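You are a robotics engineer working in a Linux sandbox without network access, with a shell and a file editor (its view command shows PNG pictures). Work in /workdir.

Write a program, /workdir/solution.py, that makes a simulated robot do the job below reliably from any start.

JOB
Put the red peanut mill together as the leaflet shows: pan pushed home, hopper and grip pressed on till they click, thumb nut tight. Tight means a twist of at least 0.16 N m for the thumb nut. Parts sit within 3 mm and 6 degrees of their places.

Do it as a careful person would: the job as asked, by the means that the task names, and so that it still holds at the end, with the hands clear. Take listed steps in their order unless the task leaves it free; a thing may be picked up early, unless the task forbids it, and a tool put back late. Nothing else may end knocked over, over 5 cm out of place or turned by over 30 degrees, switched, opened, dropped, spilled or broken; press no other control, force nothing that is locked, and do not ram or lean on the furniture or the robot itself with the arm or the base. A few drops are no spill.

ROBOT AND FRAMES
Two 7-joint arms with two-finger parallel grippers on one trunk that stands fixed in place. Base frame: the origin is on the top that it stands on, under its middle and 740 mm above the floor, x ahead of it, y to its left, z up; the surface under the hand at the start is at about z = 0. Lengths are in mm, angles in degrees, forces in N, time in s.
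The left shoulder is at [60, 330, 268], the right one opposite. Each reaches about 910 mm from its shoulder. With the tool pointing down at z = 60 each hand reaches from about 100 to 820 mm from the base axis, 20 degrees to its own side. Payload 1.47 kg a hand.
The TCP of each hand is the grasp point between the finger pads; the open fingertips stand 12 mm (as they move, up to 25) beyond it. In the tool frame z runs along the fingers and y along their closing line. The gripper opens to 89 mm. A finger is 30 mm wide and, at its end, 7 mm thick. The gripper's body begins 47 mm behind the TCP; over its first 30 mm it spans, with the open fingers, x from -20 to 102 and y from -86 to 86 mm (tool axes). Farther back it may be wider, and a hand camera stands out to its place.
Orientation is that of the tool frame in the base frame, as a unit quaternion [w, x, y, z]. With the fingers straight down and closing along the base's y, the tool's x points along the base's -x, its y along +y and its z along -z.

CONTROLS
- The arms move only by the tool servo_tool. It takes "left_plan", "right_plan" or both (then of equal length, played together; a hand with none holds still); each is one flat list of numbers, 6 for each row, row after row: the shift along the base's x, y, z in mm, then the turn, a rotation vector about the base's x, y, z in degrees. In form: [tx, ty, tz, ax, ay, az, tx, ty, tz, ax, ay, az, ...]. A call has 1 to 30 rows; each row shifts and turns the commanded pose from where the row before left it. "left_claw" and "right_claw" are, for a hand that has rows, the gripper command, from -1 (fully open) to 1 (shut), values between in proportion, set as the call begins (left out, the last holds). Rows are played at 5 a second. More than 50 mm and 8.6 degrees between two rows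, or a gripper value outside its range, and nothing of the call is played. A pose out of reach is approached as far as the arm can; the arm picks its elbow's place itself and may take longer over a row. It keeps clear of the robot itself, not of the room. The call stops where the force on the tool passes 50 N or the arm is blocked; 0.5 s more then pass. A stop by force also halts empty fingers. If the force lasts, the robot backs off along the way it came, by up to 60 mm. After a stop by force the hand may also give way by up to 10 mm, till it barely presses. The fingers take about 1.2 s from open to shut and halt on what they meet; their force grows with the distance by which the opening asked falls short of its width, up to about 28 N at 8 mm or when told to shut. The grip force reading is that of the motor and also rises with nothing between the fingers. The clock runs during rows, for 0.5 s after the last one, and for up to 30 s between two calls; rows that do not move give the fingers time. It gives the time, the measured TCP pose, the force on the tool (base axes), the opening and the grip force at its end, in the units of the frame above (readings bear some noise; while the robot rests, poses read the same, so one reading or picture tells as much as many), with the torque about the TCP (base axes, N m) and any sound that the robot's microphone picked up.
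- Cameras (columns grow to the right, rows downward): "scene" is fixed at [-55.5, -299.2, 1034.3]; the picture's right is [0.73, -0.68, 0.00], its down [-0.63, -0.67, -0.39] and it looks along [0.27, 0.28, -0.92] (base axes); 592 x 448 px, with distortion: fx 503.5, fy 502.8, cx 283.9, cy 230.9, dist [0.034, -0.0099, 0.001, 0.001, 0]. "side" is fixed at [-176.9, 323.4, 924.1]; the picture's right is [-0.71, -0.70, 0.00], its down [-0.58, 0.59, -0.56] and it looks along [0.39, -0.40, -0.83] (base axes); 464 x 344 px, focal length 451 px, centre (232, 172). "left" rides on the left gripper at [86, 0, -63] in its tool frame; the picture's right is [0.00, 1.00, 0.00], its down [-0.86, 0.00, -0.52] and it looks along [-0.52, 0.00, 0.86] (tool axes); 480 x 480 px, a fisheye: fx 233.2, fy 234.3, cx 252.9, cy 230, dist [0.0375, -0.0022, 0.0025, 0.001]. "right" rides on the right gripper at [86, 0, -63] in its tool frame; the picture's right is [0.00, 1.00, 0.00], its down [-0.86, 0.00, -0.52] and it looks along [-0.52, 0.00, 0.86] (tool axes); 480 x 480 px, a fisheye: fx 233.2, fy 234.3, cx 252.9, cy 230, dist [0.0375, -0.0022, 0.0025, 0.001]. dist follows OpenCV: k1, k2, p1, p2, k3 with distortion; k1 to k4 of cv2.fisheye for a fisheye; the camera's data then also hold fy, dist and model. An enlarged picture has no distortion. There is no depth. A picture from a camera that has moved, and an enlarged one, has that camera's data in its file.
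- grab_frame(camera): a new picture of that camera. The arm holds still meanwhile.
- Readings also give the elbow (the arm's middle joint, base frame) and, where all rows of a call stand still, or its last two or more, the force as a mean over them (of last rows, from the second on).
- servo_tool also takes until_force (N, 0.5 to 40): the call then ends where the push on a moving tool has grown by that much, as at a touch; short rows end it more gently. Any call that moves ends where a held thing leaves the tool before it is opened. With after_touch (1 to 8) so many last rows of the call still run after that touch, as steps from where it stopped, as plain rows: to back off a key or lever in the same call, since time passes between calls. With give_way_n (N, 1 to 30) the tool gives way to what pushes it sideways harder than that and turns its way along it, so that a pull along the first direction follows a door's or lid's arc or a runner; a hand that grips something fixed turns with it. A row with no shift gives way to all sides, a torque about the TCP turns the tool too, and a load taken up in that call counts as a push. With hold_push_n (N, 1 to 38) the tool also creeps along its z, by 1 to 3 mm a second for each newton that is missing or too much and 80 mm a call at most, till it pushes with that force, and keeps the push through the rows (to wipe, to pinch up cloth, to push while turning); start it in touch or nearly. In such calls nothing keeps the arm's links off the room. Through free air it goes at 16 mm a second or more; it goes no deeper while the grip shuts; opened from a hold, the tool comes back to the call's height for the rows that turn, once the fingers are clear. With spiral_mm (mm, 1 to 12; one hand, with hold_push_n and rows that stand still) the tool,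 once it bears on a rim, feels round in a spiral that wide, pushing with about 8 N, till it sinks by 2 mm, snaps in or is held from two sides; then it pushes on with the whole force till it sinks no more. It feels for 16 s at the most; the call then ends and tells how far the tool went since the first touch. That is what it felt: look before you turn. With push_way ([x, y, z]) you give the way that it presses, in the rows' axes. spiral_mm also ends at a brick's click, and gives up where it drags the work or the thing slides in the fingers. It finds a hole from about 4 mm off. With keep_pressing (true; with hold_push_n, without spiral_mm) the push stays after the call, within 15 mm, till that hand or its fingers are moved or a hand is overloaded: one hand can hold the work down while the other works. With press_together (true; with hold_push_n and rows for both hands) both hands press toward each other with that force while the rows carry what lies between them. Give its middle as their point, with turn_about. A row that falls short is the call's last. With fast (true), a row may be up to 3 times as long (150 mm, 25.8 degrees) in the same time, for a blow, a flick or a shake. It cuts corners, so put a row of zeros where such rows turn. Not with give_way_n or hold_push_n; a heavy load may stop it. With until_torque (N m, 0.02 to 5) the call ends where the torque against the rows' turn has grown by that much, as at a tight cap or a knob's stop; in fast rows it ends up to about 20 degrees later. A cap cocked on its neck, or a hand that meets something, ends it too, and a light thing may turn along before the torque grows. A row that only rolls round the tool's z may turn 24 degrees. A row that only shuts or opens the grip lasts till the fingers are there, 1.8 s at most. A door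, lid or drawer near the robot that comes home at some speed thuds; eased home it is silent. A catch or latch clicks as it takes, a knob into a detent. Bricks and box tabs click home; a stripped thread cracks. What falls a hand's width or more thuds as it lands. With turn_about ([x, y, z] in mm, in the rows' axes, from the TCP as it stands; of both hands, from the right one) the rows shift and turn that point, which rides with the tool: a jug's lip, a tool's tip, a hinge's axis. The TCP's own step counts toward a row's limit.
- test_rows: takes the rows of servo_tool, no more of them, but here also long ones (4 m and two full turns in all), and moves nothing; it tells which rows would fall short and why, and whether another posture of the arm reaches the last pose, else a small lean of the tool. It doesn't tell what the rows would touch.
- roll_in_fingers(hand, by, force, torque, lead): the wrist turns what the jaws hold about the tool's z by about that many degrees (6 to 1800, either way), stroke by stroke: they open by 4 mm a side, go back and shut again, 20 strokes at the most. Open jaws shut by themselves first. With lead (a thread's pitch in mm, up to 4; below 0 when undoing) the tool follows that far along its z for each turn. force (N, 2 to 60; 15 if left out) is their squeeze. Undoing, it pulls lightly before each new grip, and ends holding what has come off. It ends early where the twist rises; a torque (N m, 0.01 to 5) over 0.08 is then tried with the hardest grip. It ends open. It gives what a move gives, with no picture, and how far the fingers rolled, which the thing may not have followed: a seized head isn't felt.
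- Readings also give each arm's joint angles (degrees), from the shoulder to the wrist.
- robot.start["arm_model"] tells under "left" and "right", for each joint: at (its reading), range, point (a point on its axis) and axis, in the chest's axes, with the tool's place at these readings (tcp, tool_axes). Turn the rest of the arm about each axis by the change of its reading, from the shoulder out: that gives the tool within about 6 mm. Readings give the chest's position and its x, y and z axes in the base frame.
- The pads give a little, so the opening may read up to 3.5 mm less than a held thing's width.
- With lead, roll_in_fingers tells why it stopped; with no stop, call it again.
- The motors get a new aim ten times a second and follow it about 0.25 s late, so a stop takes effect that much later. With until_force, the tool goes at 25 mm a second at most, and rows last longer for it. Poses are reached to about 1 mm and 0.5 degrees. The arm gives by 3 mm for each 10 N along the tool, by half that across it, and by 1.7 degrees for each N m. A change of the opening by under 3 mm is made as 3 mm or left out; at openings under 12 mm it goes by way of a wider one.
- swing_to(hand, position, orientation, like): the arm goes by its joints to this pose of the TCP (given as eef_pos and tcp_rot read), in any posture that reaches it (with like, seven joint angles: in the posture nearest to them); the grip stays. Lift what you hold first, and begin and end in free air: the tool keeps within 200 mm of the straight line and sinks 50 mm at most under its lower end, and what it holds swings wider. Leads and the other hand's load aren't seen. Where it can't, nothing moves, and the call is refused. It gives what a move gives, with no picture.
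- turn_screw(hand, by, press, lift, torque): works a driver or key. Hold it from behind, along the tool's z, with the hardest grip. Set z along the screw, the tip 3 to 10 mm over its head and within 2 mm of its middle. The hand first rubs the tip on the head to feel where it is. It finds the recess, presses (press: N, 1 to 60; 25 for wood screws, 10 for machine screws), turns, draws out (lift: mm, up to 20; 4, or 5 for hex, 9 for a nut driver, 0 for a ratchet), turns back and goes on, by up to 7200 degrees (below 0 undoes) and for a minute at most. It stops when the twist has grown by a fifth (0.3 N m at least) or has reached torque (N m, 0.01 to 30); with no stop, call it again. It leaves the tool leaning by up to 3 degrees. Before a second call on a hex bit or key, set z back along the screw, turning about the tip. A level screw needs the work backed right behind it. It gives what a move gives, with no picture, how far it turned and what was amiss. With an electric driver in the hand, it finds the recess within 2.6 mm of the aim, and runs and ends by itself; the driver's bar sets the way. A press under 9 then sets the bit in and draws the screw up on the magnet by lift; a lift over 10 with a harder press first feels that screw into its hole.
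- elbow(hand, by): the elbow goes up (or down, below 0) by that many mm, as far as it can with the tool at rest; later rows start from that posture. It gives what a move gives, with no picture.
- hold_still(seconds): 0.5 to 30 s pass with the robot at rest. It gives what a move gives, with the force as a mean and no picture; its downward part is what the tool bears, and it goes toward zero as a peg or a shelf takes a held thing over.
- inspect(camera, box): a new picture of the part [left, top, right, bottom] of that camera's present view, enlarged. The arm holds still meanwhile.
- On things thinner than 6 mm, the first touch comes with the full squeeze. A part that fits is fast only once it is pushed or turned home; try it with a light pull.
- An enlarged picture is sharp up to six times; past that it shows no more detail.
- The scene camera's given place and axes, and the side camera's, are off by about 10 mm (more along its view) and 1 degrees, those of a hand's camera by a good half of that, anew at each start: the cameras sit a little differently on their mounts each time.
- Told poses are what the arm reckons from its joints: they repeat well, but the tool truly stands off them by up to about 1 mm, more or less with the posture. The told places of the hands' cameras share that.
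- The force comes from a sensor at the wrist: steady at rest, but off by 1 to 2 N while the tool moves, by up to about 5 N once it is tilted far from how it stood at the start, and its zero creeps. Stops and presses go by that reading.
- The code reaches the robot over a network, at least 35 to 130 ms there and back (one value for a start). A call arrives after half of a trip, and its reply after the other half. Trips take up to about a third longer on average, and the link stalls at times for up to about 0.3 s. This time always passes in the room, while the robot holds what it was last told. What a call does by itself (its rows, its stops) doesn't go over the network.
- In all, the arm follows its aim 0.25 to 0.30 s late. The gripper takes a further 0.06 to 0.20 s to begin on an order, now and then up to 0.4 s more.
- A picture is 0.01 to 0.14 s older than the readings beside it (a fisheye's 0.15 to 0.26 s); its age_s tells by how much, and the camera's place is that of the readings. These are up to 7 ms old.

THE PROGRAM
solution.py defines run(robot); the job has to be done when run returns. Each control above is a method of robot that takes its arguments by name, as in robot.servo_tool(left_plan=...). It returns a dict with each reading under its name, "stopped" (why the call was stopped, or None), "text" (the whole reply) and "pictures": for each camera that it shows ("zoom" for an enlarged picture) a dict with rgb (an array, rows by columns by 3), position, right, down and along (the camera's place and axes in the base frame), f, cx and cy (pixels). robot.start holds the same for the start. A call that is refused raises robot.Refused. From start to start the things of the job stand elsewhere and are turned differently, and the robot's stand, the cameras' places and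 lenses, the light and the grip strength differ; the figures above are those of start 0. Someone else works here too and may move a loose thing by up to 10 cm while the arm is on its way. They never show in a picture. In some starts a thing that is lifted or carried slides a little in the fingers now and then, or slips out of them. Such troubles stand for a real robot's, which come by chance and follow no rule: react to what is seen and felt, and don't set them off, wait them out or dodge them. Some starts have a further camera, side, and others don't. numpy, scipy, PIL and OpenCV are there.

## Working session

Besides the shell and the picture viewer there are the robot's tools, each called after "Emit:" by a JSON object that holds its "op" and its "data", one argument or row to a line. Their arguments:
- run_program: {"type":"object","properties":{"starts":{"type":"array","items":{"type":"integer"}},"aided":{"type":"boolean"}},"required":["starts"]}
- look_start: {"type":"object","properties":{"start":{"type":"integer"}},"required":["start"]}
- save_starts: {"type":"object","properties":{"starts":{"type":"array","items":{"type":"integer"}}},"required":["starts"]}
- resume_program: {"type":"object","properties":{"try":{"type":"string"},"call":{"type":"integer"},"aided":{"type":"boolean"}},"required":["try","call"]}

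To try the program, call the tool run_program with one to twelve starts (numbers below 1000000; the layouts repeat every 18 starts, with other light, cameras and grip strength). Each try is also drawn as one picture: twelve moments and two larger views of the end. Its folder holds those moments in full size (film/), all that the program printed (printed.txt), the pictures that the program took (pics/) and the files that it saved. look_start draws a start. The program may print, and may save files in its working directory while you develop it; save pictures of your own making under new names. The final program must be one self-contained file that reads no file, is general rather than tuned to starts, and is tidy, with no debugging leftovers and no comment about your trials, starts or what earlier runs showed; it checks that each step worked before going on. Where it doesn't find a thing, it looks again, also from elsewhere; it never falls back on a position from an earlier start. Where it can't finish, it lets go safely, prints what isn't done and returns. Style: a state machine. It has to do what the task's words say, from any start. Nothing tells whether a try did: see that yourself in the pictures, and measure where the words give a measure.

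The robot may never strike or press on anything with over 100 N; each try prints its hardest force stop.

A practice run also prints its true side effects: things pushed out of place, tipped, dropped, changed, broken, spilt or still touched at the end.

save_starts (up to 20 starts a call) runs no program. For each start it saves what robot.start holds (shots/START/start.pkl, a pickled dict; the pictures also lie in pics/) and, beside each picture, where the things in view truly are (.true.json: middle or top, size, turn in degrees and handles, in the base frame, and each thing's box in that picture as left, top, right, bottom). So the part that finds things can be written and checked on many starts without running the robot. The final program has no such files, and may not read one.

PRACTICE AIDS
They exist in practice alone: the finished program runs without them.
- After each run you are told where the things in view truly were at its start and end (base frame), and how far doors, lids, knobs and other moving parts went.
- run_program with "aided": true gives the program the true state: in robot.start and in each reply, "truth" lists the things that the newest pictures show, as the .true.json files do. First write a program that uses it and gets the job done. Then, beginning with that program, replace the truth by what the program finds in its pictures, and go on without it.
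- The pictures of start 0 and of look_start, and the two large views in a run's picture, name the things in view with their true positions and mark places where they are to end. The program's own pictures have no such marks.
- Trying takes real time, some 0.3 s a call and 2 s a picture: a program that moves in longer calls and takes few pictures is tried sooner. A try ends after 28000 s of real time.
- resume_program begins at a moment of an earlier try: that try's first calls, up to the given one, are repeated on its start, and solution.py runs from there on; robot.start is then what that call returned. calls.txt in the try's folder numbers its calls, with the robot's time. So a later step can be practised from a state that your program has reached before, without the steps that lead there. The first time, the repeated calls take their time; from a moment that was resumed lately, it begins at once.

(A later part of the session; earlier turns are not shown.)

```bash
cd /workdir && cat src/d_rig.py src/e_space.py src/f_find.py
```

```text
# ---------------------------------------------------------------- the robot

class Trouble(Exception):
    """A step didn't go as planned."""


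class Refusal(Trouble):
    """The robot wouldn't carry out a call."""


def told_camera(picture):
    u, _, v = np.linalg.svd(np.c_[picture["right"], picture["down"], picture["along"]])
    return pose(picture["position"], u @ v)


class Rig:
    """The robot's controls and latest readings, in terms of poses."""

    def __init__(self, robot):
        self.robot, self.now, self.heard = robot, robot.start, ""
        chest = pose(self.now["chest position"], np.array(self.now["chest axes"]).T)
        self.arms = {hand: Arm(self.now["arm_model"][hand], chest) for hand in HANDS}
        self.lenses = {hand: self.now["pictures"][hand] for hand in HANDS}
        self.mounts = {hand: inv(self.tool(hand)) @ told_camera(self.lenses[hand]) for hand in HANDS}
        self.aims = {hand: self.tool(hand) for hand in HANDS}
        self.settled = False

    def call(self, name, **arguments):
        try:
            reply = getattr(self.robot, name)(**arguments)
        except self.robot.Refused as refusal:
            raise Refusal(f"{name} was refused: {refusal}") from None
        if "left_eef_pos" in reply:
            self.now = reply
        self.heard += reply["text"]
        return reply

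    def tool(self, hand):
        w, x, y, z = self.now[hand + "_tcp_rot"]
        return pose(self.now[hand + "_eef_pos"], Rotation.from_quat((x, y, z, w)).as_matrix())

    def joints(self, hand):
        return np.array(self.now[hand + "_joint angles"], float)

    def opening(self, hand):
        return float(np.clip(self.now[hand + "_width"], 0, FULL_OPENING))

    def force(self, hand):
        return np.array(self.now[hand + "_force"], float)

    def rows(self, hand, rows, **options):
        """Plays the rows; tells whether they were stopped."""
        self.settled = False
        return bool(self.call("servo_tool", **{hand + "_plan": np.ravel(rows).tolist()}, **options)["stopped"])

    def step(self, hand, offset, swing=(0, 0, 0), speed=100.0, **options):
        """Shifts and turns the commanded pose; tells whether that was stopped."""
        count = max(1, int(np.ceil(max(np.linalg.norm(offset) * 5 / speed, np.linalg.norm(swing) / 6))))
        row = np.r_[offset, swing] / count
        stopped = any(self.rows(hand, [row] * min(30, count - done), **options) for done in range(0, count, 30))
        aim = self.aims[hand]
        aim = pose(aim[:3, 3] + offset, turn(swing, np.linalg.norm(swing))[:3, :3] @ aim[:3, :3])
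        self.aims[hand] = self.tool(hand) if stopped else aim
        return stopped

    def move(self, hand, goal, speed=100.0, **options):
        """Goes straight to a pose, making up for some of the last miss; tells whether it was stopped."""
        here = self.aims[hand] = blend(self.aims[hand], self.tool(hand), 0.3)
        return self.step(hand, goal[:3, 3] - here[:3, 3], rotvec(goal @ inv(here)), speed, **options)

    def swing(self, hand, posture):
        goal = self.arms[hand].chain(posture)[0][0]
        x, y, z, w = Rotation.from_matrix(goal[:3, :3]).as_quat().tolist()
        self.settled = False
        reply = self.call("swing_to", hand=hand, position=goal[:3, 3].tolist(), orientation=[w, x, y, z],
                          like=posture.tolist())
        self.aims[hand] = goal
        if gap(self.tool(hand), goal)[0] > 5:
            self.aims[hand] = self.tool(hand)
            raise Trouble(f"the {hand} arm was held up: {reply['stopped']}")

    def jaws(self, hand, opening):
        self.rows(hand, np.zeros(6), **{hand + "_claw": float(np.clip(1 - 2 * opening / FULL_OPENING, -1, 1))})

    def rest(self):
        if not self.settled:
            self.call("hold_still", seconds=0.5)
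        self.settled = True

    def look(self, hand, point, radius):
        """An enlarged picture of the surroundings of a point."""
        self.rest()
        tool = self.tool(hand)
        lens = View(self.lenses[hand], tool @ self.mounts[hand])
        size = np.array(lens.rgb.shape[1::-1])
        half = np.clip(radius * lens.scale(point), size.min() / 12, size.min() / 3.6)
        middle = np.clip(lens.project(point)[0], half, size - half)
        box = np.rint(np.r_[middle - half, middle + half]).astype(int).tolist()
        picture = self.call("inspect", camera=hand, box=box)["pictures"]["zoom"]
        screens = [screen for each in HANDS for screen in gripper_screens(self.tool(each), self.opening(each))]
        return View(picture, lens.camera, screens)


# ---------------------------------------------------------------- keeping clear

def fill(x0, x1, y0, y1, z0, z1, radius, margin):
    """Rows of a centre and a radius: spheres that fill a box, and a margin round it."""
    rows = [np.linspace(a + 0.8 * radius, b - 0.8 * radius, 1 + int(np.ceil((b - a - 1.6 * radius) / 1.4 / radius)))
            if b - a > 2 * radius else [(a + b) / 2] for a, b in ((x0, x1), (y0, y1), (z0, z1))]
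    return np.array([(*centre, radius + margin) for centre in itertools.product(*rows)])


PAD_BALLS = np.vstack([fill(-15, 15, 0, 7, -9, 0, 3.5, 0.3), fill(-15, 15, 0, 12.5, -38, -7, 6.25, 0.5)])
SHELL_BALLS = np.vstack([fill(-24, 28, -52, 52, -72, -47, 9, 2), fill(-32, 34, -54, 54, -160, -68, 22, 3),
                         fill(73, 110, -13, 13, -102, -63, 10, 4), fill(35, 75, -12, 12, -130, -95, 14, 3),
                         fill(-57, -30, -25, 25, -125, -80, 13.5, 3), fill(-38, 38, -52, 52, -185, -145, 25, 3)])
HULL_BALLS = np.array([(0, 25, -5, 38), (0, -25, -5, 38), (0, 50, -60, 42), (0, -50, -60, 42), (0, 0, -115, 66),
                       (88, 0, -84, 34), (-42, 0, -102, 36), (0, 0, -165, 54)], float)


def pad_balls(opening):
    pad = PAD_BALLS + (0, opening / 2, fingertip(opening), 0)
    return np.vstack([pad, pad * (1, -1, 1, 1)])


def shell_balls(opening):
    """The gripper behind its pads."""
    knuckle = [np.interp(opening, (0, 44, 89), values) for values in ((0, 0, 0), (39, 58, 74), (-42, -52, -68))]
    links = np.c_[np.linspace((0, opening / 2 + 15, fingertip(opening) - 40), knuckle, 4), np.full(4, 15.0)]
    return np.vstack([links, links * (1, -1, 1, 1), SHELL_BALLS])


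def gripper_balls(opening):
    return np.vstack([pad_balls(opening), shell_balls(opening)])


@functools.cache
def body_balls(body):
    balls = fill(*np.ravel([body.low, body.high], "F"), 5.5, 1)
    return balls[body.distance(balls[:, :3]) < 2]


def carried(poses, balls):
    """The spheres at each of the poses."""
    poses = np.reshape(poses, (-1, 4, 4))
    centres = balls[:, :3] @ poses[:, :3, :3].transpose(0, 2, 1) + poses[:, None, :3, 3]
    return np.concatenate([centres, np.broadcast_to(balls[:, 3:], (len(poses), len(balls), 1))], 2)


def room_among(things, balls):
    """For each set of spheres, how far it is from the things (body, pose), up to 25 mm."""
    centres, radii = balls[..., :3].reshape(-1, 3), balls[..., 3].ravel()
    room = np.full(len(radii), 25.0)
    for group in (np.flatnonzero(radii <= 18), np.flatnonzero(radii > 18)):
        if len(group):
            points, size = centres[group], radii[group]
            limit = size.max() + 25
            low, high = points.min(0) - limit, points.max(0) + limit
            for body, at in things:
                middle, half = apply(at, body.centre), np.abs(at[:3, :3]) @ (body.high - body.centre)
                if np.all((middle + half > low) & (middle - half < high)):
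                    room[group] = np.minimum(room[group], body.distance(apply(inv(at), points), limit) - size)
    return room.reshape(balls.shape[:2]).min(1)


def room_between(balls, others):
    """For each set of spheres, how far it is from the other spheres."""
    others = others if others.ndim == 3 else others[None]
    apart = np.linalg.norm(balls[:, :, None, :3] - others[:, None, :, :3], axis=3)
    return (apart - balls[:, :, None, 3] - others[:, None, :, 3]).min((1, 2))


def whole_arm(arm, q):
    tools, links = arm.balls(q)
    return np.concatenate([links, carried(tools, HULL_BALLS)], 1)


def arm_room(arm, q, things):
    """How far the links are from the things, and the wrist and hand from the upper arm."""
    balls = whole_arm(arm, q)
    return np.minimum(room_among(things, balls[:, 3:11]), room_between(balls[:, 8:], balls[:, :3]) + 10)


def reach(arm, ways, things):
    """For each way (poses that the tool goes through) the least strain, and the posture to begin it in."""
    costs, firsts = np.full(len(ways), np.inf), np.zeros((len(ways), 7))
    wrists = ways[:, :, :3, 3] - 200 * ways[:, :, :3, 2]
    near = np.flatnonzero(np.linalg.norm(wrists - arm.points[0], axis=2).max(1) < 720)
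    if not len(near):
        return costs, firsts
    index, first = arm.postures(ways[near, 0])
    index, q, cost = near[index], first, np.zeros(len(first))
    for station in range(ways.shape[1]):
        if not len(q):
            return costs, firsts
        q, reached = arm.solve(ways[index, station], q, 8)
        room = arm_room(arm, q, things)
        cost = np.maximum(cost, arm.strain(q) + np.maximum(0, 20 - room) / 15)
        good = reached & (arm.margin(q) > 4) & (room > 3)
        index, first, q, cost = index[good], first[good], q[good], cost[good]
    order = np.argsort(-cost)
    costs[index[order]], firsts[index[order]] = cost[order], first[order]
    return costs, firsts


class Router:
    """Finds swings that take an arm from one posture to another, clear of the things and the other arm."""

    def __init__(self, arm, things, balls, other):
        self.arm, self.things, self.balls, self.other = arm, things, balls, other

    def room(self, q):
        hand = room_among(self.things, carried(self.arm.chain(q)[0], self.balls))
        apart = room_between(whole_arm(self.arm, q), self.other)
        return np.min([hand, arm_room(self.arm, q, self.things) + 8, apart], 0)

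    def clear(self, a, b):
        """Whether the swing keeps its distance; near its ends it needs no more than they have."""
        for spacing in (12.0, 1.5):
            q = np.linspace(a, b, 3 + int(np.abs(b - a).max() / spacing))
            room, tcp = self.room(q), self.arm.chain(q)[0][:, :3, 3]
            needed = [room[end] - 2 + 0.12 * np.linalg.norm(tcp - tcp[end], axis=1) for end in (0, -1)]
            if np.any(room < np.minimum(np.minimum(*needed), 16)):
                return False
        return True

    def raised(self, q, heights):
        tool = self.arm.chain(q)[0][0]
        higher, reached = self.arm.solve(np.array([shift(z=h) @ tool for h in heights]), q, 16, 0.3)
        return [each for each in higher[reached & (self.room(higher) > 12)] if self.clear(q, each)]

    def pieces(self, a, b):
        """The swing cut into pieces that neither sag nor stray far from a straight line."""
        tcp = self.arm.chain(np.linspace(a, b, 13))[0][:, :3, 3]
        stray = np.linalg.norm(np.cross(tcp - tcp[0], unit(tcp[-1] - tcp[0])), axis=1).max()
        if stray < 120 and tcp[:, 2].min() > min(tcp[0, 2], tcp[-1, 2]) - 25 and np.abs(b - a).max() < 170:
            return [b]
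        return self.pieces(a, (a + b) / 2) + self.pieces((a + b) / 2, b)

    def stops(self, start, goal):
        """Lists of postures to go by, the plainest first."""
        yield []
        ups, downs = (self.raised(q, (50, 110, 190, 280)) for q in (start, goal))
        pairs = itertools.product([[]] + [[q] for q in ups], [[]] + [[q] for q in downs])
        lifts = sorted((a + b for a, b in pairs), key=lambda way: sum(self.arm.chain(q)[0][0, 2, 3] for q in way))
        yield from lifts[1:]
        a, b = (ups or [start])[-1], (downs or [goal])[-1]
        middles = (a + b) / 2 + np.random.default_rng(0).normal(size=(300, 7)) * (35, 25, 25, 25, 35, 30, 40)
        middles = middles[(self.arm.margin(middles) > 3) & (self.room(middles) > 20)]
        for middle in sorted(middles, key=lambda q: np.linalg.norm(q - (a + b) / 2))[:60]:
            yield ups[-1:] + [middle] + downs[-1:]

    def route(self, start, goal):
        for stops in self.stops(start, goal):
            legs = list(itertools.pairwise([start, *stops, goal]))
            if all(self.clear(*leg) for leg in legs):
                return [q for leg in legs for q in self.pieces(*leg)]
        return None


# ---------------------------------------------------------------- finding things

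BENCH = np.array([(-80.0, -640.0), (720.0, 640.0)])


class Chart:
    """The edges of some views, sorted by direction and laid onto level planes over the table."""

    CELL, LEVEL, WAYS = 2.0, 4.0, 8

    def __init__(self, views, bounds=BENCH):
        self.low = bounds[0]
        self.size = tuple(((bounds[1] - bounds[0]) / self.CELL).astype(int))
        self.sheets = [sheet for sheet in map(self.flatten, views) if sheet]
        self.layers = {}

    def flatten(self, view):
        """A view's edges as if they lay on the table, on a grid of 1 mm."""
        def grid(low, high, cell):
            xy = np.stack(np.meshgrid(*(np.arange(a, b, cell) for a, b in zip(low, high))), 2)
            uv = view.project(np.c_[xy.reshape(-1, 2), np.zeros(xy.size // 2)])
            return xy, uv.reshape(xy.shape).astype(np.float32), view.covers(uv).reshape(xy.shape[:2])

        xy, _, seen = grid(self.low - 60, self.low + np.array(self.size) * self.CELL + 60, 10)
        if not seen.any():
            return None
        low = xy[seen].min(0) - 10
        _, uv, seen = grid(low, xy[seen].max(0) + 10, 1)
        zoom = view.scale(np.r_[xy.mean((0, 1)), 0])
        tones = cv2.GaussianBlur(view.tones(), (0, 0), max(0.5, 0.5 * zoom))
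        flat = cv2.GaussianBlur(cv2.remap(tones, uv, None, cv2.INTER_LINEAR), (0, 0), 0.7)
        gx, gy = (cv2.Sobel(flat, cv2.CV_32F, *d, scale=1 / 8) for d in ((1, 0), (0, 1)))
        xx, xy, yy = ((a * b).sum(2) for a, b in ((gx, gx), (gx, gy), (gy, gy)))
        noise = np.clip(np.median(np.sqrt(xx + yy)[seen]), 0.004, 0.012)
        ways = []
        for c, s in arc(1, 0, 180, count=self.WAYS + 1)[:-1]:
            across = c * c * xx + 2 * c * s * xy + s * s * yy
            strength = np.sqrt(np.maximum(0, across - 6 * (xx + yy - across) - 2 * noise ** 2))
            ways.append(cv2.dilate((250 * seen * strength / (strength + 4 * noise)).astype(np.uint8), np.ones((3, 3))))
        return view.eye, low, ways, seen.astype(np.uint8)

    def layer(self, level):
        if level not in self.layers:
            total, most = np.zeros((2, self.WAYS, *self.size[::-1]), np.uint16)
            count = np.zeros(self.size[::-1], np.uint16)
            for eye, low, ways, seen in self.sheets:
                grow = eye[2] / (eye[2] - level * self.LEVEL)
                warp = np.c_[np.eye(2) * grow * self.CELL, eye[:2] + (self.low - eye[:2]) * grow - low]
                laid = [cv2.warpAffine(m, warp, self.size, flags=cv2.INTER_LINEAR | cv2.WARP_INVERSE_MAP)
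                        for m in ways + [seen]]
                total, most, count = total + laid[:-1], np.maximum(most, laid[:-1]), count + laid[-1]
            self.layers[level] = ((most + total // np.maximum(count, 1)) // 2).astype(np.uint8)
        return self.layers[level]

    def match(self, rows):
        """How well edges (rows of a point and a direction) fit when shifted to each cell."""
        total = np.zeros(self.size[::-1], np.uint16)
        cells = np.rint(rows[:, :3] / (self.CELL, self.CELL, self.LEVEL)).astype(int)
        ways = np.rint(np.arctan2(rows[:, 3], -rows[:, 4]) / np.pi * self.WAYS).astype(int) % self.WAYS
        width, height = self.size
        for (x, y, level), way in zip(cells, ways):
            if abs(x) < width and abs(y) < height:
                total[max(0, -y):height - max(0, y), max(0, -x):width - max(0, x)] += \
                    self.layer(level)[way, max(0, y):height + min(0, y), max(0, x):width + min(0, x)]
        return total.astype(np.float32) / (250 * len(rows))

    def search(self, body, attitude, yaws, heights, count, allowed=None):
        """The best matches of a body that rests in an attitude, as scores and poses."""
        rest = shift(z=-apply(attitude, body.creases[:, :3])[:, 2].min()) @ attitude
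        rest = pose(-apply(rest, body.centre) * (1, 1, 0)) @ rest
        rows = body.edges(apply(inv(rest), (0, 0, 450)))
        rows = rows[np.abs(rows[:, 3:] @ rest[2, :3]) < 0.75]
        rows = rows[np.random.default_rng(0).permutation(len(rows))[:70 if len(yaws) > 6 else 200]]
        placings = [shift(z=z) @ turn(EZ, yaw) @ rest for yaw in yaws for z in heights]
        best, which = np.zeros(self.size[::-1], np.float32), np.zeros(self.size[::-1], int)
        for i, T in enumerate(placings):
            score = self.match(np.c_[apply(T, rows[:, :3]), rows[:, 3:] @ T[:3, :3].T])
            which[score > best] = i
            best = np.maximum(best, score)
        y, x = np.nonzero((best >= cv2.dilate(best, np.ones((9, 9)))) & (best > 0.3 * best.max()))
        poses = np.array([pose((*(self.low + self.CELL * np.array(cell)), 0)) @ placings[i]
                          for *cell, i in zip(x, y, which[y, x])]).reshape(-1, 4, 4)
        order = np.argsort(-best[y, x])
        if allowed and len(order):
            order = order[allowed(poses[order])]
        return [(float(best[y[i], x[i]]), poses[i]) for i in order[:count]]


def best_views(views, point, things):
    """The three sharpest of the views that have a point well in sight."""
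    def shows(view):
        hidden = any(body.hides(apply(inv(at), [point]), apply(inv(at), view.eye))[0] for body, at in things)
        return view.covers(view.project(point), 14 * view.scale(point))[0] and not hidden

    return sorted(filter(shows, views), key=lambda view: -view.scale(point))[:3]


def best_fit(body, guesses, views, spread, others=(), **options):
    fits = [Fit([(body, np.eye(4))], guess, views, spread, others, **options) for guess in guesses]
    return max(fits, key=lambda fit: fit.score)
```

```bash
cd /workdir && cat src/g1_world.py src/g2_locate.py src/h_scout.py
```

```text
# ---------------------------------------------------------------- what is known of the bench

UPRIGHT = np.eye(4)
FIXTURES = [(TABLE, UPRIGHT), (STAND, UPRIGHT), (FOOT, shift(60, 330)), (FOOT, shift(60, -330)),
            (Body([block(-600, 900, 690, 1200, 0, 1200, False)]), UPRIGHT)]
BACK_WALL = Body([block(193, 400, -1200, 1200, 0, 1200, False), block(-35, 400, -1200, 1200, 600, 1200, False)])
CLUTTER = Body([block(-90, 900, 570, 1200, 0, 130, False), block(-90, 900, -1200, -570, 0, 130, False)])
UNSEEN = [(BACK_WALL, shift(450)),
          (Body([Prism([[(440, 0), (900, 0), (900, 270), (586, 270)]], -900, 900, False)]), turn(EX, 90))]
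PARTS_TOP = 105.0
PARTS_LAYER = Body([block(60, 900, -900, 900, 0, PARTS_TOP, False)])
FLOOR = (TABLE, BODIES["board"], BODIES["fittings"])


class World:
    def __init__(self):
        self.mill = self.board = self.leaflet = None
        self.loose = {}
        self.seats = {"mill": np.eye(4)}

    def assembly(self, without=None):
        """The mill and what is on it, in the mill's frame."""
        return [(BODIES[name], seat) for name, seat in self.seats.items() if name != without]

    def mounted(self, without=None):
        return [(body, self.mill @ seat) for body, seat in self.assembly(without)]

    def seat(self, name):
        """Where a part goes now: the crank follows the auger's square and the grip the crank's pin."""
        if name == "crank":
            return SEATS[name] @ turn(EZ, wrap(heading(self.seats["auger"][:3, 0]), 90))
        if name == "grip":
            return self.seats["crank"] @ inv(SEATS["crank"]) @ SEATS[name]
        return SEATS[name]

    def furniture(self):
        if self.board is None or self.leaflet is None:
            return FIXTURES + UNSEEN
        return FIXTURES + [(BODIES["board"], self.board), (BODIES["fittings"], self.board),
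                           (CLUTTER, shift(y=self.board[1, 3])), (BODIES["leaflet"], self.leaflet),
                           (BACK_WALL, self.leaflet @ turn(EX, -90))]

    def things(self, without=None):
        """Everything that is known to stand on the bench."""
        loose = [(BODIES[name], at) for name, at in self.loose.items() if name != without]
        return self.furniture() + loose + self.mounted(without)

    def hazards(self):
        """What a swinging arm keeps clear of: it stays above any place where a part might lie."""
        if self.mill is None:
            return self.furniture() + [(PARTS_LAYER, UPRIGHT), (PARTS_LAYER, shift(z=70))]
        return self.things() + [(PARTS_LAYER, UPRIGHT)]


def level(T, height):
    """The pose set upright at a height."""
    return pose((*T[:2, 3], height)) @ turn(EZ, heading(T[:3, 0]))


def find_mill(views):
    body, fits = BODIES["mill"], []
    for view in views:
        red = (view.rgb[..., 0] > 2.0 * view.rgb[..., 1] + 8) & (view.rgb[..., 2] > 0.7 * view.rgb[..., 1])
        if red.mean() > 0.02:
            for _, guess in Chart([view]).search(body, UPRIGHT, range(0, 360, 5), [BOARD_TOP], 2):
                spins = [guess @ turn(EZ, spin) for spin in (0, 90, 180, 270)]
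                fit = best_fit(body, spins, [view], (5, 5, 8, 0.8, 0.8, 3))
                if view.covers(view.project(apply(fit.pose, body.centre)), 40)[0]:
                    fits.append(fit)
    fit = max(fits, key=lambda fit: fit.score, default=None)
    return level(fit.pose, BOARD_TOP) if fit and fit.score > 0.3 else None


def find_furniture(chart, views, others):
    """The poses of the board and of the leaflet behind it."""
    matches = chart.search(BODIES["board"], UPRIGHT, np.arange(-102, -78, 0.5), [0], 3)
    board = best_fit(BODIES["board"], [at for _, at in matches], views, (4, 4, 0, 0, 0, 0.7), others, play=2)

    def behind(poses):
        gaps = np.array([apply(inv(board.pose) @ at, [(0, -210, 0), (0, 210, 0)])[:, 1].min() for at in poses]) - 140
        return (gaps > 12) & (gaps < 150)

    lower_edge = Body([block(-1, 1, -210, 210, 0, 2)], 4.0)
    matches = chart.search(lower_edge, UPRIGHT, np.arange(-8, 8.1, 0.5), [0], 3, behind)
    guesses = [at @ shift(y=y) @ turn(EX, 90) for _, at in matches for y in (-20, 0, 20)]
    leaflet = best_fit(BODIES["leaflet"], guesses, views, (2, 7, 0, 0, 0, 0.5), others, play=2)
    if min(board.score, leaflet.score) < 0.3:
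        raise Trouble("the board or the leaflet wasn't made out")
    return board.pose, leaflet.pose


# How a part is likely to rest: its tilt, the step of its turns about the vertical, and its heights.
RESTS = {"pan": [(0, 5, (0, 8))], "hopper": [(0, 360, (0, 8))], "cover": [(0, 360, (0, 4, 8))],
         "crank": [(0, 5, (0, 8, 16))], "burr": [(0, 15, (0, 8))], "auger": [(0, 30, (0, 8)), (90, 8, (0, 8))],
         "nut": [(0, 360, (0, 8)), (45, 30, (0,))], "grip": [(83, 15, (0, 8))]}


def find_part(name, chart, views, world, count, shunned=()):
    """Fits of a part, the best first, at places that nothing else takes up."""
    body, things, fits = BODIES[name], world.things(name), []
    core = body_balls(body) * (1, 1, 1, 0)
    core = core[body.distance(core[:, :3]) < 0.5]
    solids = [(each, at) for each, at in things if each not in FLOOR]

    def free(poses):
        middles = (poses @ np.r_[body.centre, 1])[:, :3]
        taken = [np.linalg.norm(middles - point, axis=1) < 20 for point in shunned]
        for part, at in world.loose.items():
            inside = np.abs(apply(inv(at), middles) - BODIES[part].centre) < BODIES[part].high - BODIES[part].centre
            taken.append(inside.all(1) & (part != name))
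        return (room_among(solids, carried(poses, core)) > -1.5) & ~np.any(taken, 0)

    for tilt, step, heights in RESTS[name]:
        for score, guess in chart.search(body, turn(EY, tilt), range(0, 360, step), heights, count, free):
            clear = best_views(views, apply(guess, body.centre), solids)
            fit = Fit([(body, UPRIGHT)], guess, clear, (2.5, 2.5, 3, 9, 9, 4), things)
            fits.append((fit.score + score, fit))
    return [fit for _, fit in sorted(fits, key=lambda pair: -pair[0]) if fit.score > 0.15]


# ---------------------------------------------------------------- the job

def other(hand):
    return HANDS[hand == "left"]


def side(hand):
    return 1 if hand == "left" else -1


class Scout:
    """Moves the arms through free air and looks at things."""

    def __init__(self, rig, world):
        self.rig, self.world = rig, world
        self.load = dict.fromkeys(HANDS)

    def balls(self, hand):
        balls = gripper_balls(self.rig.opening(hand))
        if self.load[hand]:
            name, grasp = self.load[hand]
            balls = np.vstack([balls, carried(inv(grasp), body_balls(BODIES[name]))[0]])
        return balls

    def arm_balls(self, hand):
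        return whole_arm(self.rig.arms[hand], self.rig.joints(hand))[0]

    def travel(self, hand, posture):
        """Swings to a posture; tells whether there was a way."""
        router = Router(self.rig.arms[hand], self.world.hazards(), self.balls(hand), self.arm_balls(other(hand)))
        route = router.route(self.rig.joints(hand), posture)
        try:
            for stop in route or ():
                self.rig.swing(hand, stop)
        except Refusal:
            return False
        return route is not None

    def aim(self, hand, point, distances, slants, dislike=None, shun=None):
        """Points the camera at a point; slant is the line of sight's angle from the vertical.

        dislike gives a cost for each camera place; shun are spheres that the arm has to leave room for.
        """
        arm, mount, things = self.rig.arms[hand], self.rig.mounts[hand], self.world.hazards()
        sight = unit(mount[:3, :3] @ (0, -0.3, 1))
        tools = np.array([pose(point) @ tool_down((0, 0, 0), yaw, slant - angle(sight, EZ)) @
                          pose(-mount[:3, 3] - distance * sight)
                          for yaw in range(0, 360, 20) for slant in slants for distance in distances])
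        tools = tools[room_among(things, carried(tools, self.balls(hand))) > 20]
        costs, postures = reach(arm, tools[:, None], things)
        others = self.arm_balls(other(hand))
        others = others if shun is None else np.vstack([others, shun])
        costs[room_between(whole_arm(arm, postures), others) < 25] = np.inf
        eyes = (tools @ mount)[:, :3, 3]
        line = point + np.linspace(0.25, 1, 16)[:, None] * (eyes - point)[:, None]
        line = np.concatenate([line, np.full((*line.shape[:2], 1), 6.0)], 2)
        screens = [(body, at) for body, at in things if body is not PARTS_LAYER]
        costs += 3 * (room_among(screens, line) < 0) + 3 * (room_between(line, others) < -10)
        costs += np.abs(postures - self.rig.joints(hand)).max(1, initial=0) / 400 + (dislike(eyes) if dislike else 0)
        return any(self.travel(hand, postures[i]) for i in np.argsort(costs)[:5] if np.isfinite(costs[i]))

    def overview(self, hand, x, y, slants=(-8, 0, 8, 16), distance=400):
        """A view of a patch of the table with the tool's pose, if the hand can get there."""
        point = np.array([x, y, 0.0])
        if not self.aim(hand, point, [distance], slants, lambda eyes: np.linalg.norm((eyes - point)[:, :2], axis=1) / 150):
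            return []
        return [(hand, self.rig.tool(hand), self.rig.look(hand, point, 0.55 * distance))]

    def retire(self, hand):
        """Takes an arm out to its own side."""
        return self.aim(hand, np.array([330, 400 * side(hand), 0.0]), [380, 440], (0, 12))

    def sweep(self):
        for hand in HANDS + HANDS[:1]:
            if abs(self.rig.tool(hand)[1, 3]) < 300:
                self.retire(hand)
        return [shot for hand in HANDS for x, y in ((400, 110), (140, 110), (150, 370), (400, 370))
                for shot in self.overview(hand, x, y * side(hand))]

    def calibrate(self, hand):
        """Finds out how the camera truly sits on the hand, from the mill as seen from several sides."""
        sightings, tools = [], []
        for bearing, slant in ((0, 45), (-70, 40), (70, 40), (180, 8)):
            point = apply(self.world.mill, (0, -15, 60))
            wanted = turn(EZ, bearing + 90 * side(hand))[:2, 0]
            if self.aim(hand, point, [270, 320], [slant], lambda eyes: -8 * unit((eyes - point)[:, :2]) @ wanted):
                view = self.rig.look(hand, point, 115)
                fit = Fit(self.world.assembly(), self.world.mill, [view], (9, 9, 9, 0.8, 0.8, 2))
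                if fit.score > 0.3:
                    sightings.append((self.rig.tool(hand), fit))
        self.retire(hand)
        if len(sightings) < 3:
            raise Trouble(f"the {hand} camera didn't see the mill from enough sides")
        self.rig.mounts[hand], self.world.mill, miss = solve_mount(sightings, self.rig.mounts[hand], self.world.mill)

    def make_way(self, hand, point):
        """Takes the other arm aside if it is near a point that this hand is to go to."""
        if np.linalg.norm((self.arm_balls(other(hand))[7:, :2] - point[:2]), axis=1).min() < 280:
            self.retire(other(hand))

    def close_views(self, point, radius):
        """Two views of a point from different sides."""
        views, hand = [], HANDS[int(point[1] < 0)]
        self.make_way(hand, point)

        def dislike(eyes):
            return sum(6 * np.abs(unit((eyes - point)[:, :2]) @ unit((view.eye - point)[:2]) + 0.3) for view in views)

        for _ in range(2):
            if self.aim(hand, point, [215, 260], [22, 35], lambda eyes: dislike(eyes) + (eyes - point)[:, 2] / 60):
                views.append(self.rig.look(hand, point, radius))
        return views

    def examine(self, name, guess):
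        """The part's pose if a close look finds it at about the guess."""
        body, point = BODIES[name], apply(guess, BODIES[name].centre)
        views = self.close_views(point, body.radius + 25)
        self.debug(name,guess,views)
        chart = Chart(views, point[:2] + np.array([(-90, -90), (90, 90)]))
        guesses = [guess] + [fit.pose for fit in find_part(name, chart, views, self.world, 2)[:2]]
        fit = best_fit(body, guesses, views, (2, 2, 2, 7, 7, 4), self.world.things(name))
        print('   examine',name,np.round(fit.scores,2))
        return fit.pose if fit.score > 0.33 else None

    def locate(self, name, views, chart):
        """Looks closely at the places where the views seem to show the part; tells whether it was at one."""
        for fit in find_part(name, chart, views, self.world, 4)[:4]:
            found = self.examine(name, fit.pose)
            if found is not None:
                self.world.loose[name] = found
                return True
        return False
```

```bash
cd /workdir && cat src/i_plan.py tools/t_plan.py tools/dev.py tools/harness0.py tools/exp3.py
```

```text
# ---------------------------------------------------------------- choosing grasps and ways

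ALL_ROUND = tuple(range(0, 360, 15))
GAPE = 14.0
LIFT = 128.0
ENTRY_HEIGHT = 184.0

# Where the pads may bear on a part: the contact's middle, its half height, the part's width there,
# the headings that the tool may take, and what it costs to hold the part there.
Hold = namedtuple("Hold", "middle span width headings cost")
HOLDS = {"pan": [Hold((0, -17, 22), 12, 14, (90, 270), 0), Hold((0, 14, 20), 15, 52, (90, 270), 0.3),
                 Hold((0, 38, 20), 15, 52, (90, 270), 0.6)],
         "burr": [Hold((0, 0, 12), 11, 51, ALL_ROUND, 0)],
         "auger": [Hold((0, 0, 69), 12, 18.8, ALL_ROUND, 0)],
         "hopper": [Hold((0, 0, 42), 14, 59, ALL_ROUND, 0)],
         "cover": [Hold((0, 0, 12), 4.5, 59, ALL_ROUND, 0)],
         "crank": [Hold((0, 0, 5), 5, 29, ALL_ROUND, 0), Hold((33, 0, 5), 5, 14, (0, 180), 0.8)],
         "nut": [Hold((0, 0, 9.5), 5.5, 26.8, ALL_ROUND, 0)],
         "grip": [Hold((0, 0, 27), 3.5, 29, ALL_ROUND, 0)]}

# The turn about its axis after which a part fits again, and how far from its seat it is lined up.
PERIODS = {"pan": 360, "burr": 180, "auger": 15, "hopper": 15, "cover": 15, "crank": 360, "nut": 15, "grip": 15}
GATES = {"pan": (0, -82, 2), "burr": (0, 0, 18), "auger": (0, 0, 108), "hopper": (0, 0, 18), "cover": (0, 0, 34),
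         "crank": (0, 0, 25), "nut": (0, 0, 16), "grip": (0, 0, 22)}

# Where the hand may leave a part, from its seat, and what that costs.
STOPS = {"pan": [((0, -short, 0), short / 30) for short in (0, 20, 40, 60)], "nut": [((0, 0, 9), 0)]}

# Where fingertips push a part home: the point, the direction, their opening and the tool's tilts.
PUSHES = {"pan": ((0, -30, 16), EY, 0, (-30, -15, 0, 15, 30, 45, 60)),
          "hopper": ((0, 0, 56), -EZ, 48, (0,)), "grip": ((0, 0, 38), -EZ, 0, (0,))}

Grasp = namedtuple("Grasp", "name pose width")
Option = namedtuple("Option", "cost hand posture way detail")


def grasp_table(name, hold):
    """Tool poses in the part's frame with their costs, and labels for those that share an attitude of the
    tool and for those that differ only by a turn after which the part fits again."""
    line = np.linspace(-hold.span, hold.span, 21)
    poses, costs, cells, twins = [], [], [], []
    for kind, (lean, aside, depth) in enumerate(itertools.product(
            range(-165, 181, 15), (0, -7, 7, -13, 13), (0, 3, 4.5, 7, 11, 16, 24))):
        tool = tool_down((0, 0, 0), 0, lean) @ shift(aside, 0, depth)
        x, _, z = apply(inv(tool), np.outer(line, EZ)).T
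        inside = np.min([15 - np.abs(x), -z, 38 + z], 0)
        borne = np.mean(np.clip(inside / 3, 0, 1)) * 2 * hold.span
        if borne > min(5.5, 0.9 * hold.span):
            for yaw in hold.headings:
                poses.append(pose(hold.middle) @ turn(EZ, yaw) @ tool @ shift(z=-fingertip(hold.width)))
                costs.append(hold.cost + 8 / borne + abs(aside) / 60 + depth / 100 + (lean > 0) * 0.2)
                cells.append(lean * 360 + yaw)
                twins.append(kind * 360 + yaw % PERIODS[name])
    return np.array(poses), np.array(costs), np.array(cells), np.array(twins)


def raised(poses, offsets):
    poses = np.array(poses, float)
    poses[..., :3, 3] += offsets
    return poses


def approach(tools):
    """The ways down to some tool poses, the last stretch in the plane of the pads."""
    closing = tools[..., :3, 1]
    near = raised(tools, 50 * unit(EZ - closing[..., 2:] * closing))
    return np.stack([raised(near, EZ * (LIFT - near[..., 2, 3:] + tools[..., 2, 3:])), near, tools], -3)


def stations(ways, spacing=30.0):
    """Poses all along the ways, from their ends back."""
    yield ways[:, -1]
    for leg in reversed(range(ways.shape[1] - 1)):
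        a, b = ways[:, leg + 1], ways[:, leg]
        count = int(np.ceil(np.linalg.norm((a - b)[:, :3, 3], axis=1).max(initial=0) / spacing))
        yield from (a + (b - a) * (i + 1) / count for i in range(count))


def tightness(costs, things, poses, balls, least, enough):
    """The costs, raised where the spheres come near the things at any of the poses."""
    extra = np.where(np.isfinite(costs), 0, np.inf)
    for at in poses:
        alive = np.flatnonzero(np.isfinite(extra))
        if len(alive):
            room = room_among(things, carried(at[alive], balls))
            near = (np.maximum(0, enough - room) / (enough - least)) ** 2
            extra[alive] = np.maximum(extra[alive], np.where(room < least, np.inf, near))
    return costs + extra


def gripper_tightness(costs, things, ways, width, gape=GAPE):
    costs = tightness(costs, things, [ways[:, -1]], pad_balls(width), 1.0, 3.5)
    costs = tightness(costs, things, stations(ways), shell_balls(width + gape), 2, 12)
    return tightness(costs, things, stations(ways), pad_balls(width + gape), 1.5, 5)


def slant_cost(tools):
    """Fingers that point down are best; they never point upward."""
    down = -tools[:, 2, 2]
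    return np.where(down > -0.2, 0.8 * (1 - down), np.inf)


class Planner:
    def __init__(self, arms, world):
        self.arms, self.world = arms, world

    def shared_reach(self, hand, ways, costs, cells, things):
        """The costs with the arm's strain, worked out once for each attitude of the tool."""
        alive = np.flatnonzero(np.isfinite(costs))
        _, first, back = np.unique(cells[alive], return_index=True, return_inverse=True)
        costs = costs.copy()
        costs[alive] += reach(self.arms[hand], ways[alive[first]], things)[0][back]
        return costs

    def options(self, hands, ways, costs, things, details, most=48):
        """The cheapest of some ways that an arm can follow."""
        best = np.argsort(costs)[:min(most, np.isfinite(costs).sum())]
        found = [Option(costs[i] + strain, hand, posture, ways[i], details[i]) for hand in hands
                 for i, strain, posture in zip(best, *reach(self.arms[hand], ways[best], things)) if strain < np.inf]
        return sorted(found, key=lambda option: option.cost)

    def paths(self, name, spin=0.0):
        """The poses that a part goes through on its way into the mill, for each place where it may be left."""
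        seat = self.world.seat(name) @ turn(EZ, spin)
        gate = seat @ pose(GATES[name])
        entry = raised(gate, EZ * (ENTRY_HEIGHT - gate[2, 3]))
        return [(self.world.mill @ np.array([entry, gate, seat @ pose(stop)]), cost)
                for stop, cost in STOPS.get(name, [((0, 0, 0), 0)])]

    def fitting_costs(self, name, path, grasps, width, things):
        """What it costs to bring a part along a path into the mill and to draw the hand away."""
        ways = path @ grasps[:, None]
        costs = slant_cost(ways[:, -1])
        if name == "nut":
            costs[(grasps[:, 2, 2] > -0.998) | (np.hypot(*grasps[:, :2, 3].T) > 2.5)] = np.inf
        if name == "pan":
            rest = [(body, at) for body, at in things if body is not BODIES["mill"]]
            costs += tightness(np.zeros(1), rest, stations(path[None]), body_balls(BODIES[name]), 2, 6)
            costs = gripper_tightness(costs, things, approach(ways[:, -1]), width)
        return ways, gripper_tightness(costs, things, ways, width)

    def picks(self, name, things, direct):
        """Ways to pick a part up; if direct, only with grasps in which it can go into the mill."""
        body, place, found = BODIES[name], self.world.loose[name], []
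        for hold in HOLDS[name]:
            grasps, costs, cells, twins = grasp_table(name, hold)
            ways, own = approach(place @ grasps), [(body, place)]
            costs = tightness(costs + slant_cost(ways[:, -1]), own, [ways[:, -1]], pad_balls(hold.width), -1.3, -1)
            costs = tightness(costs, own, stations(ways[:, 1:]), gripper_balls(hold.width + GAPE), 2, 4)
            costs = gripper_tightness(costs, things, ways, hold.width)
            useful = np.isin(twins, twins[np.isfinite(costs)])
            fittings = [(*self.fitting_costs(name, path, grasps[useful], hold.width, things), cost)
                        for path, cost in self.paths(name) if direct]
            for hand in HANDS:
                total = self.shared_reach(hand, ways, costs, cells, things)
                if direct:
                    least = np.full(twins.max() + 1, np.inf)
                    for inward, each, cost in fittings:
                        each = np.where(np.isin(twins[useful], twins[np.isfinite(total)]), each + cost, np.inf)
                        np.minimum.at(least, twins[useful], self.shared_reach(hand, inward, each, cells[useful], things))
                    total = total + least[twins]
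                order = np.argsort(total)
                order = order[np.sort(np.unique(cells[order], return_index=True)[1])]
                total = np.where(np.isfinite(total), total, np.inf)[order]
                found += self.options([hand], ways[order], total, things,
                                      [Grasp(name, grasp, hold.width) for grasp in grasps[order]], 12)
        return sorted(found, key=lambda option: option.cost)

    def fittings(self, hand, grasp):
        """Ways to bring the held part into the mill."""
        name, things, found = grasp.name, self.world.things(grasp.name), []
        spins = np.arange(0, 360, PERIODS[name])
        turned = np.array([turn(EZ, spin) for spin in spins])
        for path, cost in self.paths(name):
            ways, costs = self.fitting_costs(name, path, turned @ grasp.pose, grasp.width, things)
            costs += cost + (name == "auger") * np.abs(wrap(spins, 90)) / 20
            found += self.options([hand], ways, costs, things, path @ turned[:, None])
        return sorted(found, key=lambda option: option.cost)
exec(open('/workdir/tools/dev.py').read())
for s in map(int,sys.argv[1:]):
    w,arms=world_of(s); P=Planner(arms,w)
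    for n in ORDER:
        t=time.time(); o=P.picks(n,w.things(n),True); t=time.time()-t
        if o:
            f=P.fittings(o[0].hand,o[0].detail)
            print(f"{s:2d} {n:6s} {o[0].hand[0]} {o[0].cost:4.1f} w{o[0].detail.width:.0f} {describe(o[0].detail.pose)} fit {f[0].cost if f else -1:.1f} {(inv(w.mill@w.seat(n))@f[0].detail[-1])[1,3].round() if f and n=='pan' else ''} t{t:.0f}",flush=True)
        else:
            o=P.picks(n,w.things(n),False)
            print(f"{s:2d} {n:6s} NONE", f"{o[0].hand[0]} {o[0].cost:4.1f} {describe(o[0].detail.pose)}" if o else 'NO PICK',flush=True)
        w.loose.pop(n); w.seats[n]=SEATS[n]
import glob,pickle,time,sys,json,inspect,os
SRC=sorted(glob.glob('/workdir/src/*.py'))
for _f in SRC: exec(compile(open(_f).read(),_f,'exec'))
np.set_printoptions(precision=2,suppress=True,linewidth=170)
def told(p):
    u,_,v=np.linalg.svd(np.c_[p['right'],p['down'],p['along']]); return pose(p['position'],u@v)
def old_view(f,he=None):
    p=pickle.load(open(f,'rb')); C=told(p)
    x=np.load(f"/workdir/runs/004_start0/he_{p['cam'][0]}.npy") if he is None else he
    v=View(p,C@twist(np.r_[x[:3],x[3:]/300])); v.p=p; return v
def draw(view,pieces,T,others=(),size=480,off=None,im=None,col=(0,255,0),gain=1.3):
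    s=size/view.rgb.shape[1]
    if im is None: im=cv2.resize((255*(view.rgb[:,:,::-1]/255.)**(1/gain)).astype(np.uint8),None,fx=s,fy=s,interpolation=cv2.INTER_CUBIC)
    rows=visible_edges(pieces,T,view,others)
    if len(rows):
      for u,v in (view.project(rows[:,:3])+.5)*s-.5: cv2.circle(im,(int(u*16),int(v*16)),12,col,-1,cv2.LINE_AA,4)
    return im
def tile(ims,cols,out='/workdir/view/a.png'):
    H=max(i.shape[0] for i in ims);W=max(i.shape[1] for i in ims)
    ims=[np.pad(i,((0,H-i.shape[0]),(0,W-i.shape[1]),(0,0))) for i in ims]
    while len(ims)%cols: ims.append(np.zeros_like(ims[0]))
    cv2.imwrite(out,np.vstack([np.hstack(ims[i:i+cols]) for i in range(0,len(ims),cols)]))
def label(im,t,y=14): cv2.putText(im,t,(3,y),0,0.45,(0,0,0),3);cv2.putText(im,t,(3,y),0,0.45,(0,255,255),1); return im
def load_view(f):
    t=pickle.load(open(f,'rb')); return View({'rgb':t[0],'f':t[2][0],'fy':t[2][1],'cx':t[3][0],'cy':t[3][1]},t[1])
I4=np.eye(4)
NAMES={'peanut mill':'mill','catch pan':'pan','ring burr':'burr','auger':'auger','hopper cover':'cover','crank':'crank','hopper':'hopper','thumb nut':'nut','crank grip':'grip','mill leaflet':'leaflet','mill board':'board'}
def truth(s):
    return {NAMES[t['name']]:t for f in glob.glob(f'/workdir/shots/{s}/pics/000_*.true.json') for t in json.load(open(f))['things'] if t['name'] in NAMES}
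def survey(s):
    f=sorted(glob.glob(f'/workdir/runs/*_start{s}/survey.pkl'))[-1]; d=pickle.load(open(f,'rb'))
    d['views']=[View({'rgb':rgb,'f':fo[0],'fy':fo[1],'cx':m[0],'cy':m[1]},T@d['mounts'][h],gripper_screens(T,88.8)) for h,T,rgb,fo,m in d['shots']]
    return d
ORDER=['pan','burr','auger','hopper','cover','crank','nut','grip']
def world_of(s):
    w=World(); tr=truth(s); w.mill,w.board,w.leaflet,w.loose=pickle.load(open(f'/workdir/shots/{s}/world.pkl','rb'))
    for n,T in w.loose.items():
        b=BODIES[n]
        if tr[n]['tilt']==0: T=level(T,0)
        T=T.copy(); T[:3,3]+=np.array(tr[n]['centre'])-apply(T,b.centre); w.loose[n]=T
    st=pickle.load(open(f'/workdir/shots/{s}/start.pkl','rb')); chest = pose(st["chest position"], np.array(st["chest axes"]).T)
    return w,{h:Arm(st['arm_model'][h],chest) for h in HANDS}
def describe(G):
    z=G[:3,2]; y=G[:3,1]; yaw=heading(np.cross(y,EZ)); f=turn(EZ,yaw)[:3,0]
    return f"yaw {yaw:4.0f} lean {np.degrees(np.arctan2(z@f,-z[2])):4.0f} at {np.round(G[:3,3])}"
import pickle,time
class Dev:
    def __init__(s,robot): s.r=robot; s.Refused=robot.Refused; s.start=robot.start; s.n=0
    def __getattr__(s,name):
        def f(**k):
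            try: r=getattr(s.r,name)(**k)
            except s.Refused as e: print('   REFUSED',name,e,np.round(k.get('like',0))); raise
            s.n+=1
            extra=[l for l in r['text'].split('\n') if not l.startswith(('left','right','chest','time','truth'))]
            if extra and name not in('grab_frame','inspect'): print('   >',s.n,name,[e[:120] for e in extra])
            if name=='swing_to':
                d=np.abs(np.array(r[k['hand']+'_joint angles'])-k['like']).max()
                if d>9: print('   POSTURE OFF',s.n,np.round(k['like']),r[k['hand']+'_joint angles'])
            return r
        return f
def run(robot):
    np.set_printoptions(precision=2,suppress=True); t=time.time()
    rig=Rig(Dev(robot)); world=World(); sc=Scout(rig,world); close=[]
    sc.debug=lambda n,g,vs: close.append((n,g,[(v.rgb,v.camera,v.focal,v.middle,[a for b,a in v.screens]) for v in vs]))
    shots=sc.sweep()
    def dump(): pickle.dump(dict(close=close,loose=world.loose,shots=[(h,T,v.rgb,v.focal,v.middle) for h,T,v in shots],mounts=rig.mounts,mill=world.mill,board=world.board,leaflet=world.leaflet),open('survey.pkl','wb'))
    views=[v for _,_,v in shots]
    world.mill=find_mill(views)
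    for h in HANDS: sc.calibrate(h)
    for h,T,v in shots: v.camera=T@rig.mounts[h]
    chart=Chart(views); world.board,world.leaflet=find_furniture(chart,views,world.mounted()); dump()
    for n in RESTS:
        if sc.locate(n,views,chart): print(n,apply(world.loose[n],BODIES[n].centre),round(angle(world.loose[n][:3,2],EZ)))
        else: print(n,'NOT FOUND')
        dump()
    print(time.time()-t)
import pickle
I4=np.eye(4)
class Dev:
    def __init__(s,robot):
        s.r=robot; s.Refused=robot.Refused
        st=pickle.load(open('/workdir/shots/0/start.pkl','rb')); s.start=st
    def __getattr__(s,name):
        def f(**k):
            r=getattr(s.r,name)(**k)
            extra=[l for l in r['text'].split('\n') if not l.startswith(('left','right','chest','time','truth'))]
            if extra and name not in('grab_frame','inspect'): print('   >',name,[e[:200] for e in extra])
            return r
        return f
def make(robot):
    np.set_printoptions(precision=2,suppress=True)
    x=Rig(Dev(robot)); x.now=robot.start
    for h in HANDS:
        e=np.load(f'/workdir/runs/004_start0/he_{h[0]}.npy'); x.mounts[h]=x.mounts[h]@twist(np.r_[e[:3],e[3:]/300])
    return x
def say(x,h,t=''):
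    r=x.now; print(t,r['time'],r[h+'_eef_pos'],'F',r[h+'_force'],'M',r[h+'_wrist_torque'],'w',r[h+'_width'],r[h+'_grasp_force'])
def go(x,h,T):
    i,q=x.arms[h].postures(T[None]); x.swing(h,q[(x.arms[h].strain(q)+abs(q-x.joints(h)).sum(1)/2000).argmin()])
def save(view,L,name):
    pickle.dump((view.rgb,view.camera,view.focal,view.middle,[a for b,a in view.screens],[T for _,T,_ in L]),open(name+'.pkl','wb'))
    im=cv2.resize(view.rgb[:,:,::-1],None,fx=1.5,fy=1.5,interpolation=cv2.INTER_CUBIC)
    for (pieces,T,others),col in zip(L,((0,255,0),(255,255,0))):
        rows=visible_edges(pieces,T,view,others)
        for u,v in (view.project(rows[:,:3])+.5)*1.5-.5: cv2.circle(im,(int(u*16),int(v*16)),12,col,-1,cv2.LINE_AA,4)
    cv2.imwrite(name+'.png',im)
def grasp(at,w,az,lean=0,back=0):
    return tool_down(at,az,lean)@shift(back,0,-fingertip(w))
M=pose((264.35,-20.6,8))@turn(EZ,-91.3)
def aimed(P,az,lean,d,x,h):
    "tool pose whose camera looks at P from distance d, 12 deg above the camera's axis"
    T=tool_down((0,0,0),az,lean); C=T@x.mounts[h]; way=apply(C,(0,-0.3,1))-C[:3,3]
    return pose(P-unit(way)*d-C[:3,3])@T
def park(x,h): go(x,h,aimed(apply(M,(0,0,130)),-90 if h=='left' else 90,45,300,x,h))
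ORDER=['mill','pan','burr','auger','hopper','cover','crank','nut','grip']
def pick(x,n,h,T,w,G,zup=190):
    A=T@G; up=shift(z=zup-A[2,3])@A
    go(x,h,up); x.jaws(h,min(88,w+20)); x.move(h,shift(z=35)@A); x.move(h,A,until_force=8); say(x,h,n+' at')
    x.jaws(h,0); say(x,h,'shut'); x.move(h,up); say(x,h,'lifted'); return up
def measure(x,n,h,G,P,tag,radius=75,spread=(2,2,2,3,3,3)):
    b=BODIES[n]; pieces=[(BODIES[k],SEATS[k]) for k in ORDER[:ORDER.index(n)]]
    held=x.tool(h)@inv(G); views=[]
    for c in (h,HANDS[h=='left']):
        v=x.look(c,P,radius)
        if c!=h: v.screens+=gripper_screens(x.tool(h),x.opening(h))
        Fm=Fit(pieces,M,[v],(1.5,1.5,1,.2,.2,.5),[(b,held)],pivot=apply(inv(M),P)); d=inv(M)@Fm.pose
        print('  anchor',c,round(Fm.score,2),apply(d,apply(inv(M),P))-apply(inv(M),P),rotvec(d))
        v.camera=M@inv(Fm.pose)@v.camera; views.append(v)
    others=[(k,M@a) for k,a in pieces]
    for vs in ([views[0]],[views[1]],views):
        F=Fit([(b,I4)],held,vs,spread,others,play=0.2); d=inv(held)@F.pose
        print('  in hand',np.round(F.scores,2),d[:3,3],rotvec(d))
    for v,c in zip(views,'ho'): save(v,[([(b,I4)],F.pose,others),(pieces,M,[(b,F.pose)])],f'{n}_{tag}{c}')
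    return inv(F.pose)@x.tool(h)
def after(x,n,h,spin):
    b=BODIES[n]; pieces=[(BODIES[k],SEATS[k]) for k in ORDER[:ORDER.index(n)]]; S=M@SEATS[n]@turn(EZ,spin); views=[]
    for c in HANDS:
        v=x.look(c,apply(S,b.centre),65); Fm=Fit(pieces,M,[v],(1.5,1.5,1,.2,.2,.5),[(b,S)]); v.camera=M@inv(Fm.pose)@v.camera; views.append(v); print('  mill',Fm.score,(inv(M)@Fm.pose)[:3,3])
    others=[(k,M@a) for k,a in pieces]; F=Fit([(b,I4)],S,views,(1,1,3,2,2,2),others); d=inv(S)@F.pose
    print(' after',np.round(F.scores,2),d[:3,3],rotvec(d))
    for v,c in zip(views,'lr'): save(v,[([(b,I4)],F.pose,others),(pieces,M,[(b,F.pose)])],f'{n}_after{c}')
def job(x,n,h,T,w,G,spin=0):
    up=pick(x,n,h,T,w,G)
    S=M@SEATS[n]@turn(EZ,spin)
    back,hover={'burr':(112,20),'auger':(110,108),'hopper':(100,20),'cover':(52,14),'crank':(30,25),'nut':(20,16)}[n]
    pre=shift(z=back)@S
    x.move(h,shift(z=110)@up); go(x,h,shift(z=300-(pre@G)[2,3])@pre@G); x.move(h,pre@G); x.move(h,shift(z=hover)@S@G)
    P=apply(S,(0,0,hover-4))
    G=measure(x,n,h,G,P,'a'); x.move(h,shift(z=hover-2)@S@G); G=measure(x,n,h,G,P,'b')
    for d in {'burr':(14,10,6,2,0,-1),'auger':(104,100,96,80,50,20,6,2,0,-1),'hopper':(14,10,7,4,2,0,-1),'cover':(9,5,2,0,-1),'crank':(12,7,4,1,-1),'nut':(12,9)}[n]:
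        r=x.move(h,shift(z=d)@S@G,speed=20,until_force=6); say(x,h,f'{d} {(inv(S)@x.tool(h)@inv(G))[:3,3]}')
        if r: break
    if n=='hopper':
        x.step(h,(0,0,-12),speed=6,until_force=32); say(x,h,f'press {(inv(S)@x.tool(h)@inv(G))[:3,3]}')
    if n=='nut':
        for k in range(4):
            r=x.call('roll_in_fingers',hand=h,by=1800,lead=1.0,torque=0.25,force=20); say(x,h,f'roll {(inv(S)@x.tool(h)@inv(G))[:3,3]}')
    x.jaws(h,min(88,w+16)); x.move(h,shift(z=300-x.tool(h)[2,3])@x.tool(h)); park(x,h); after(x,n,h,spin)
```

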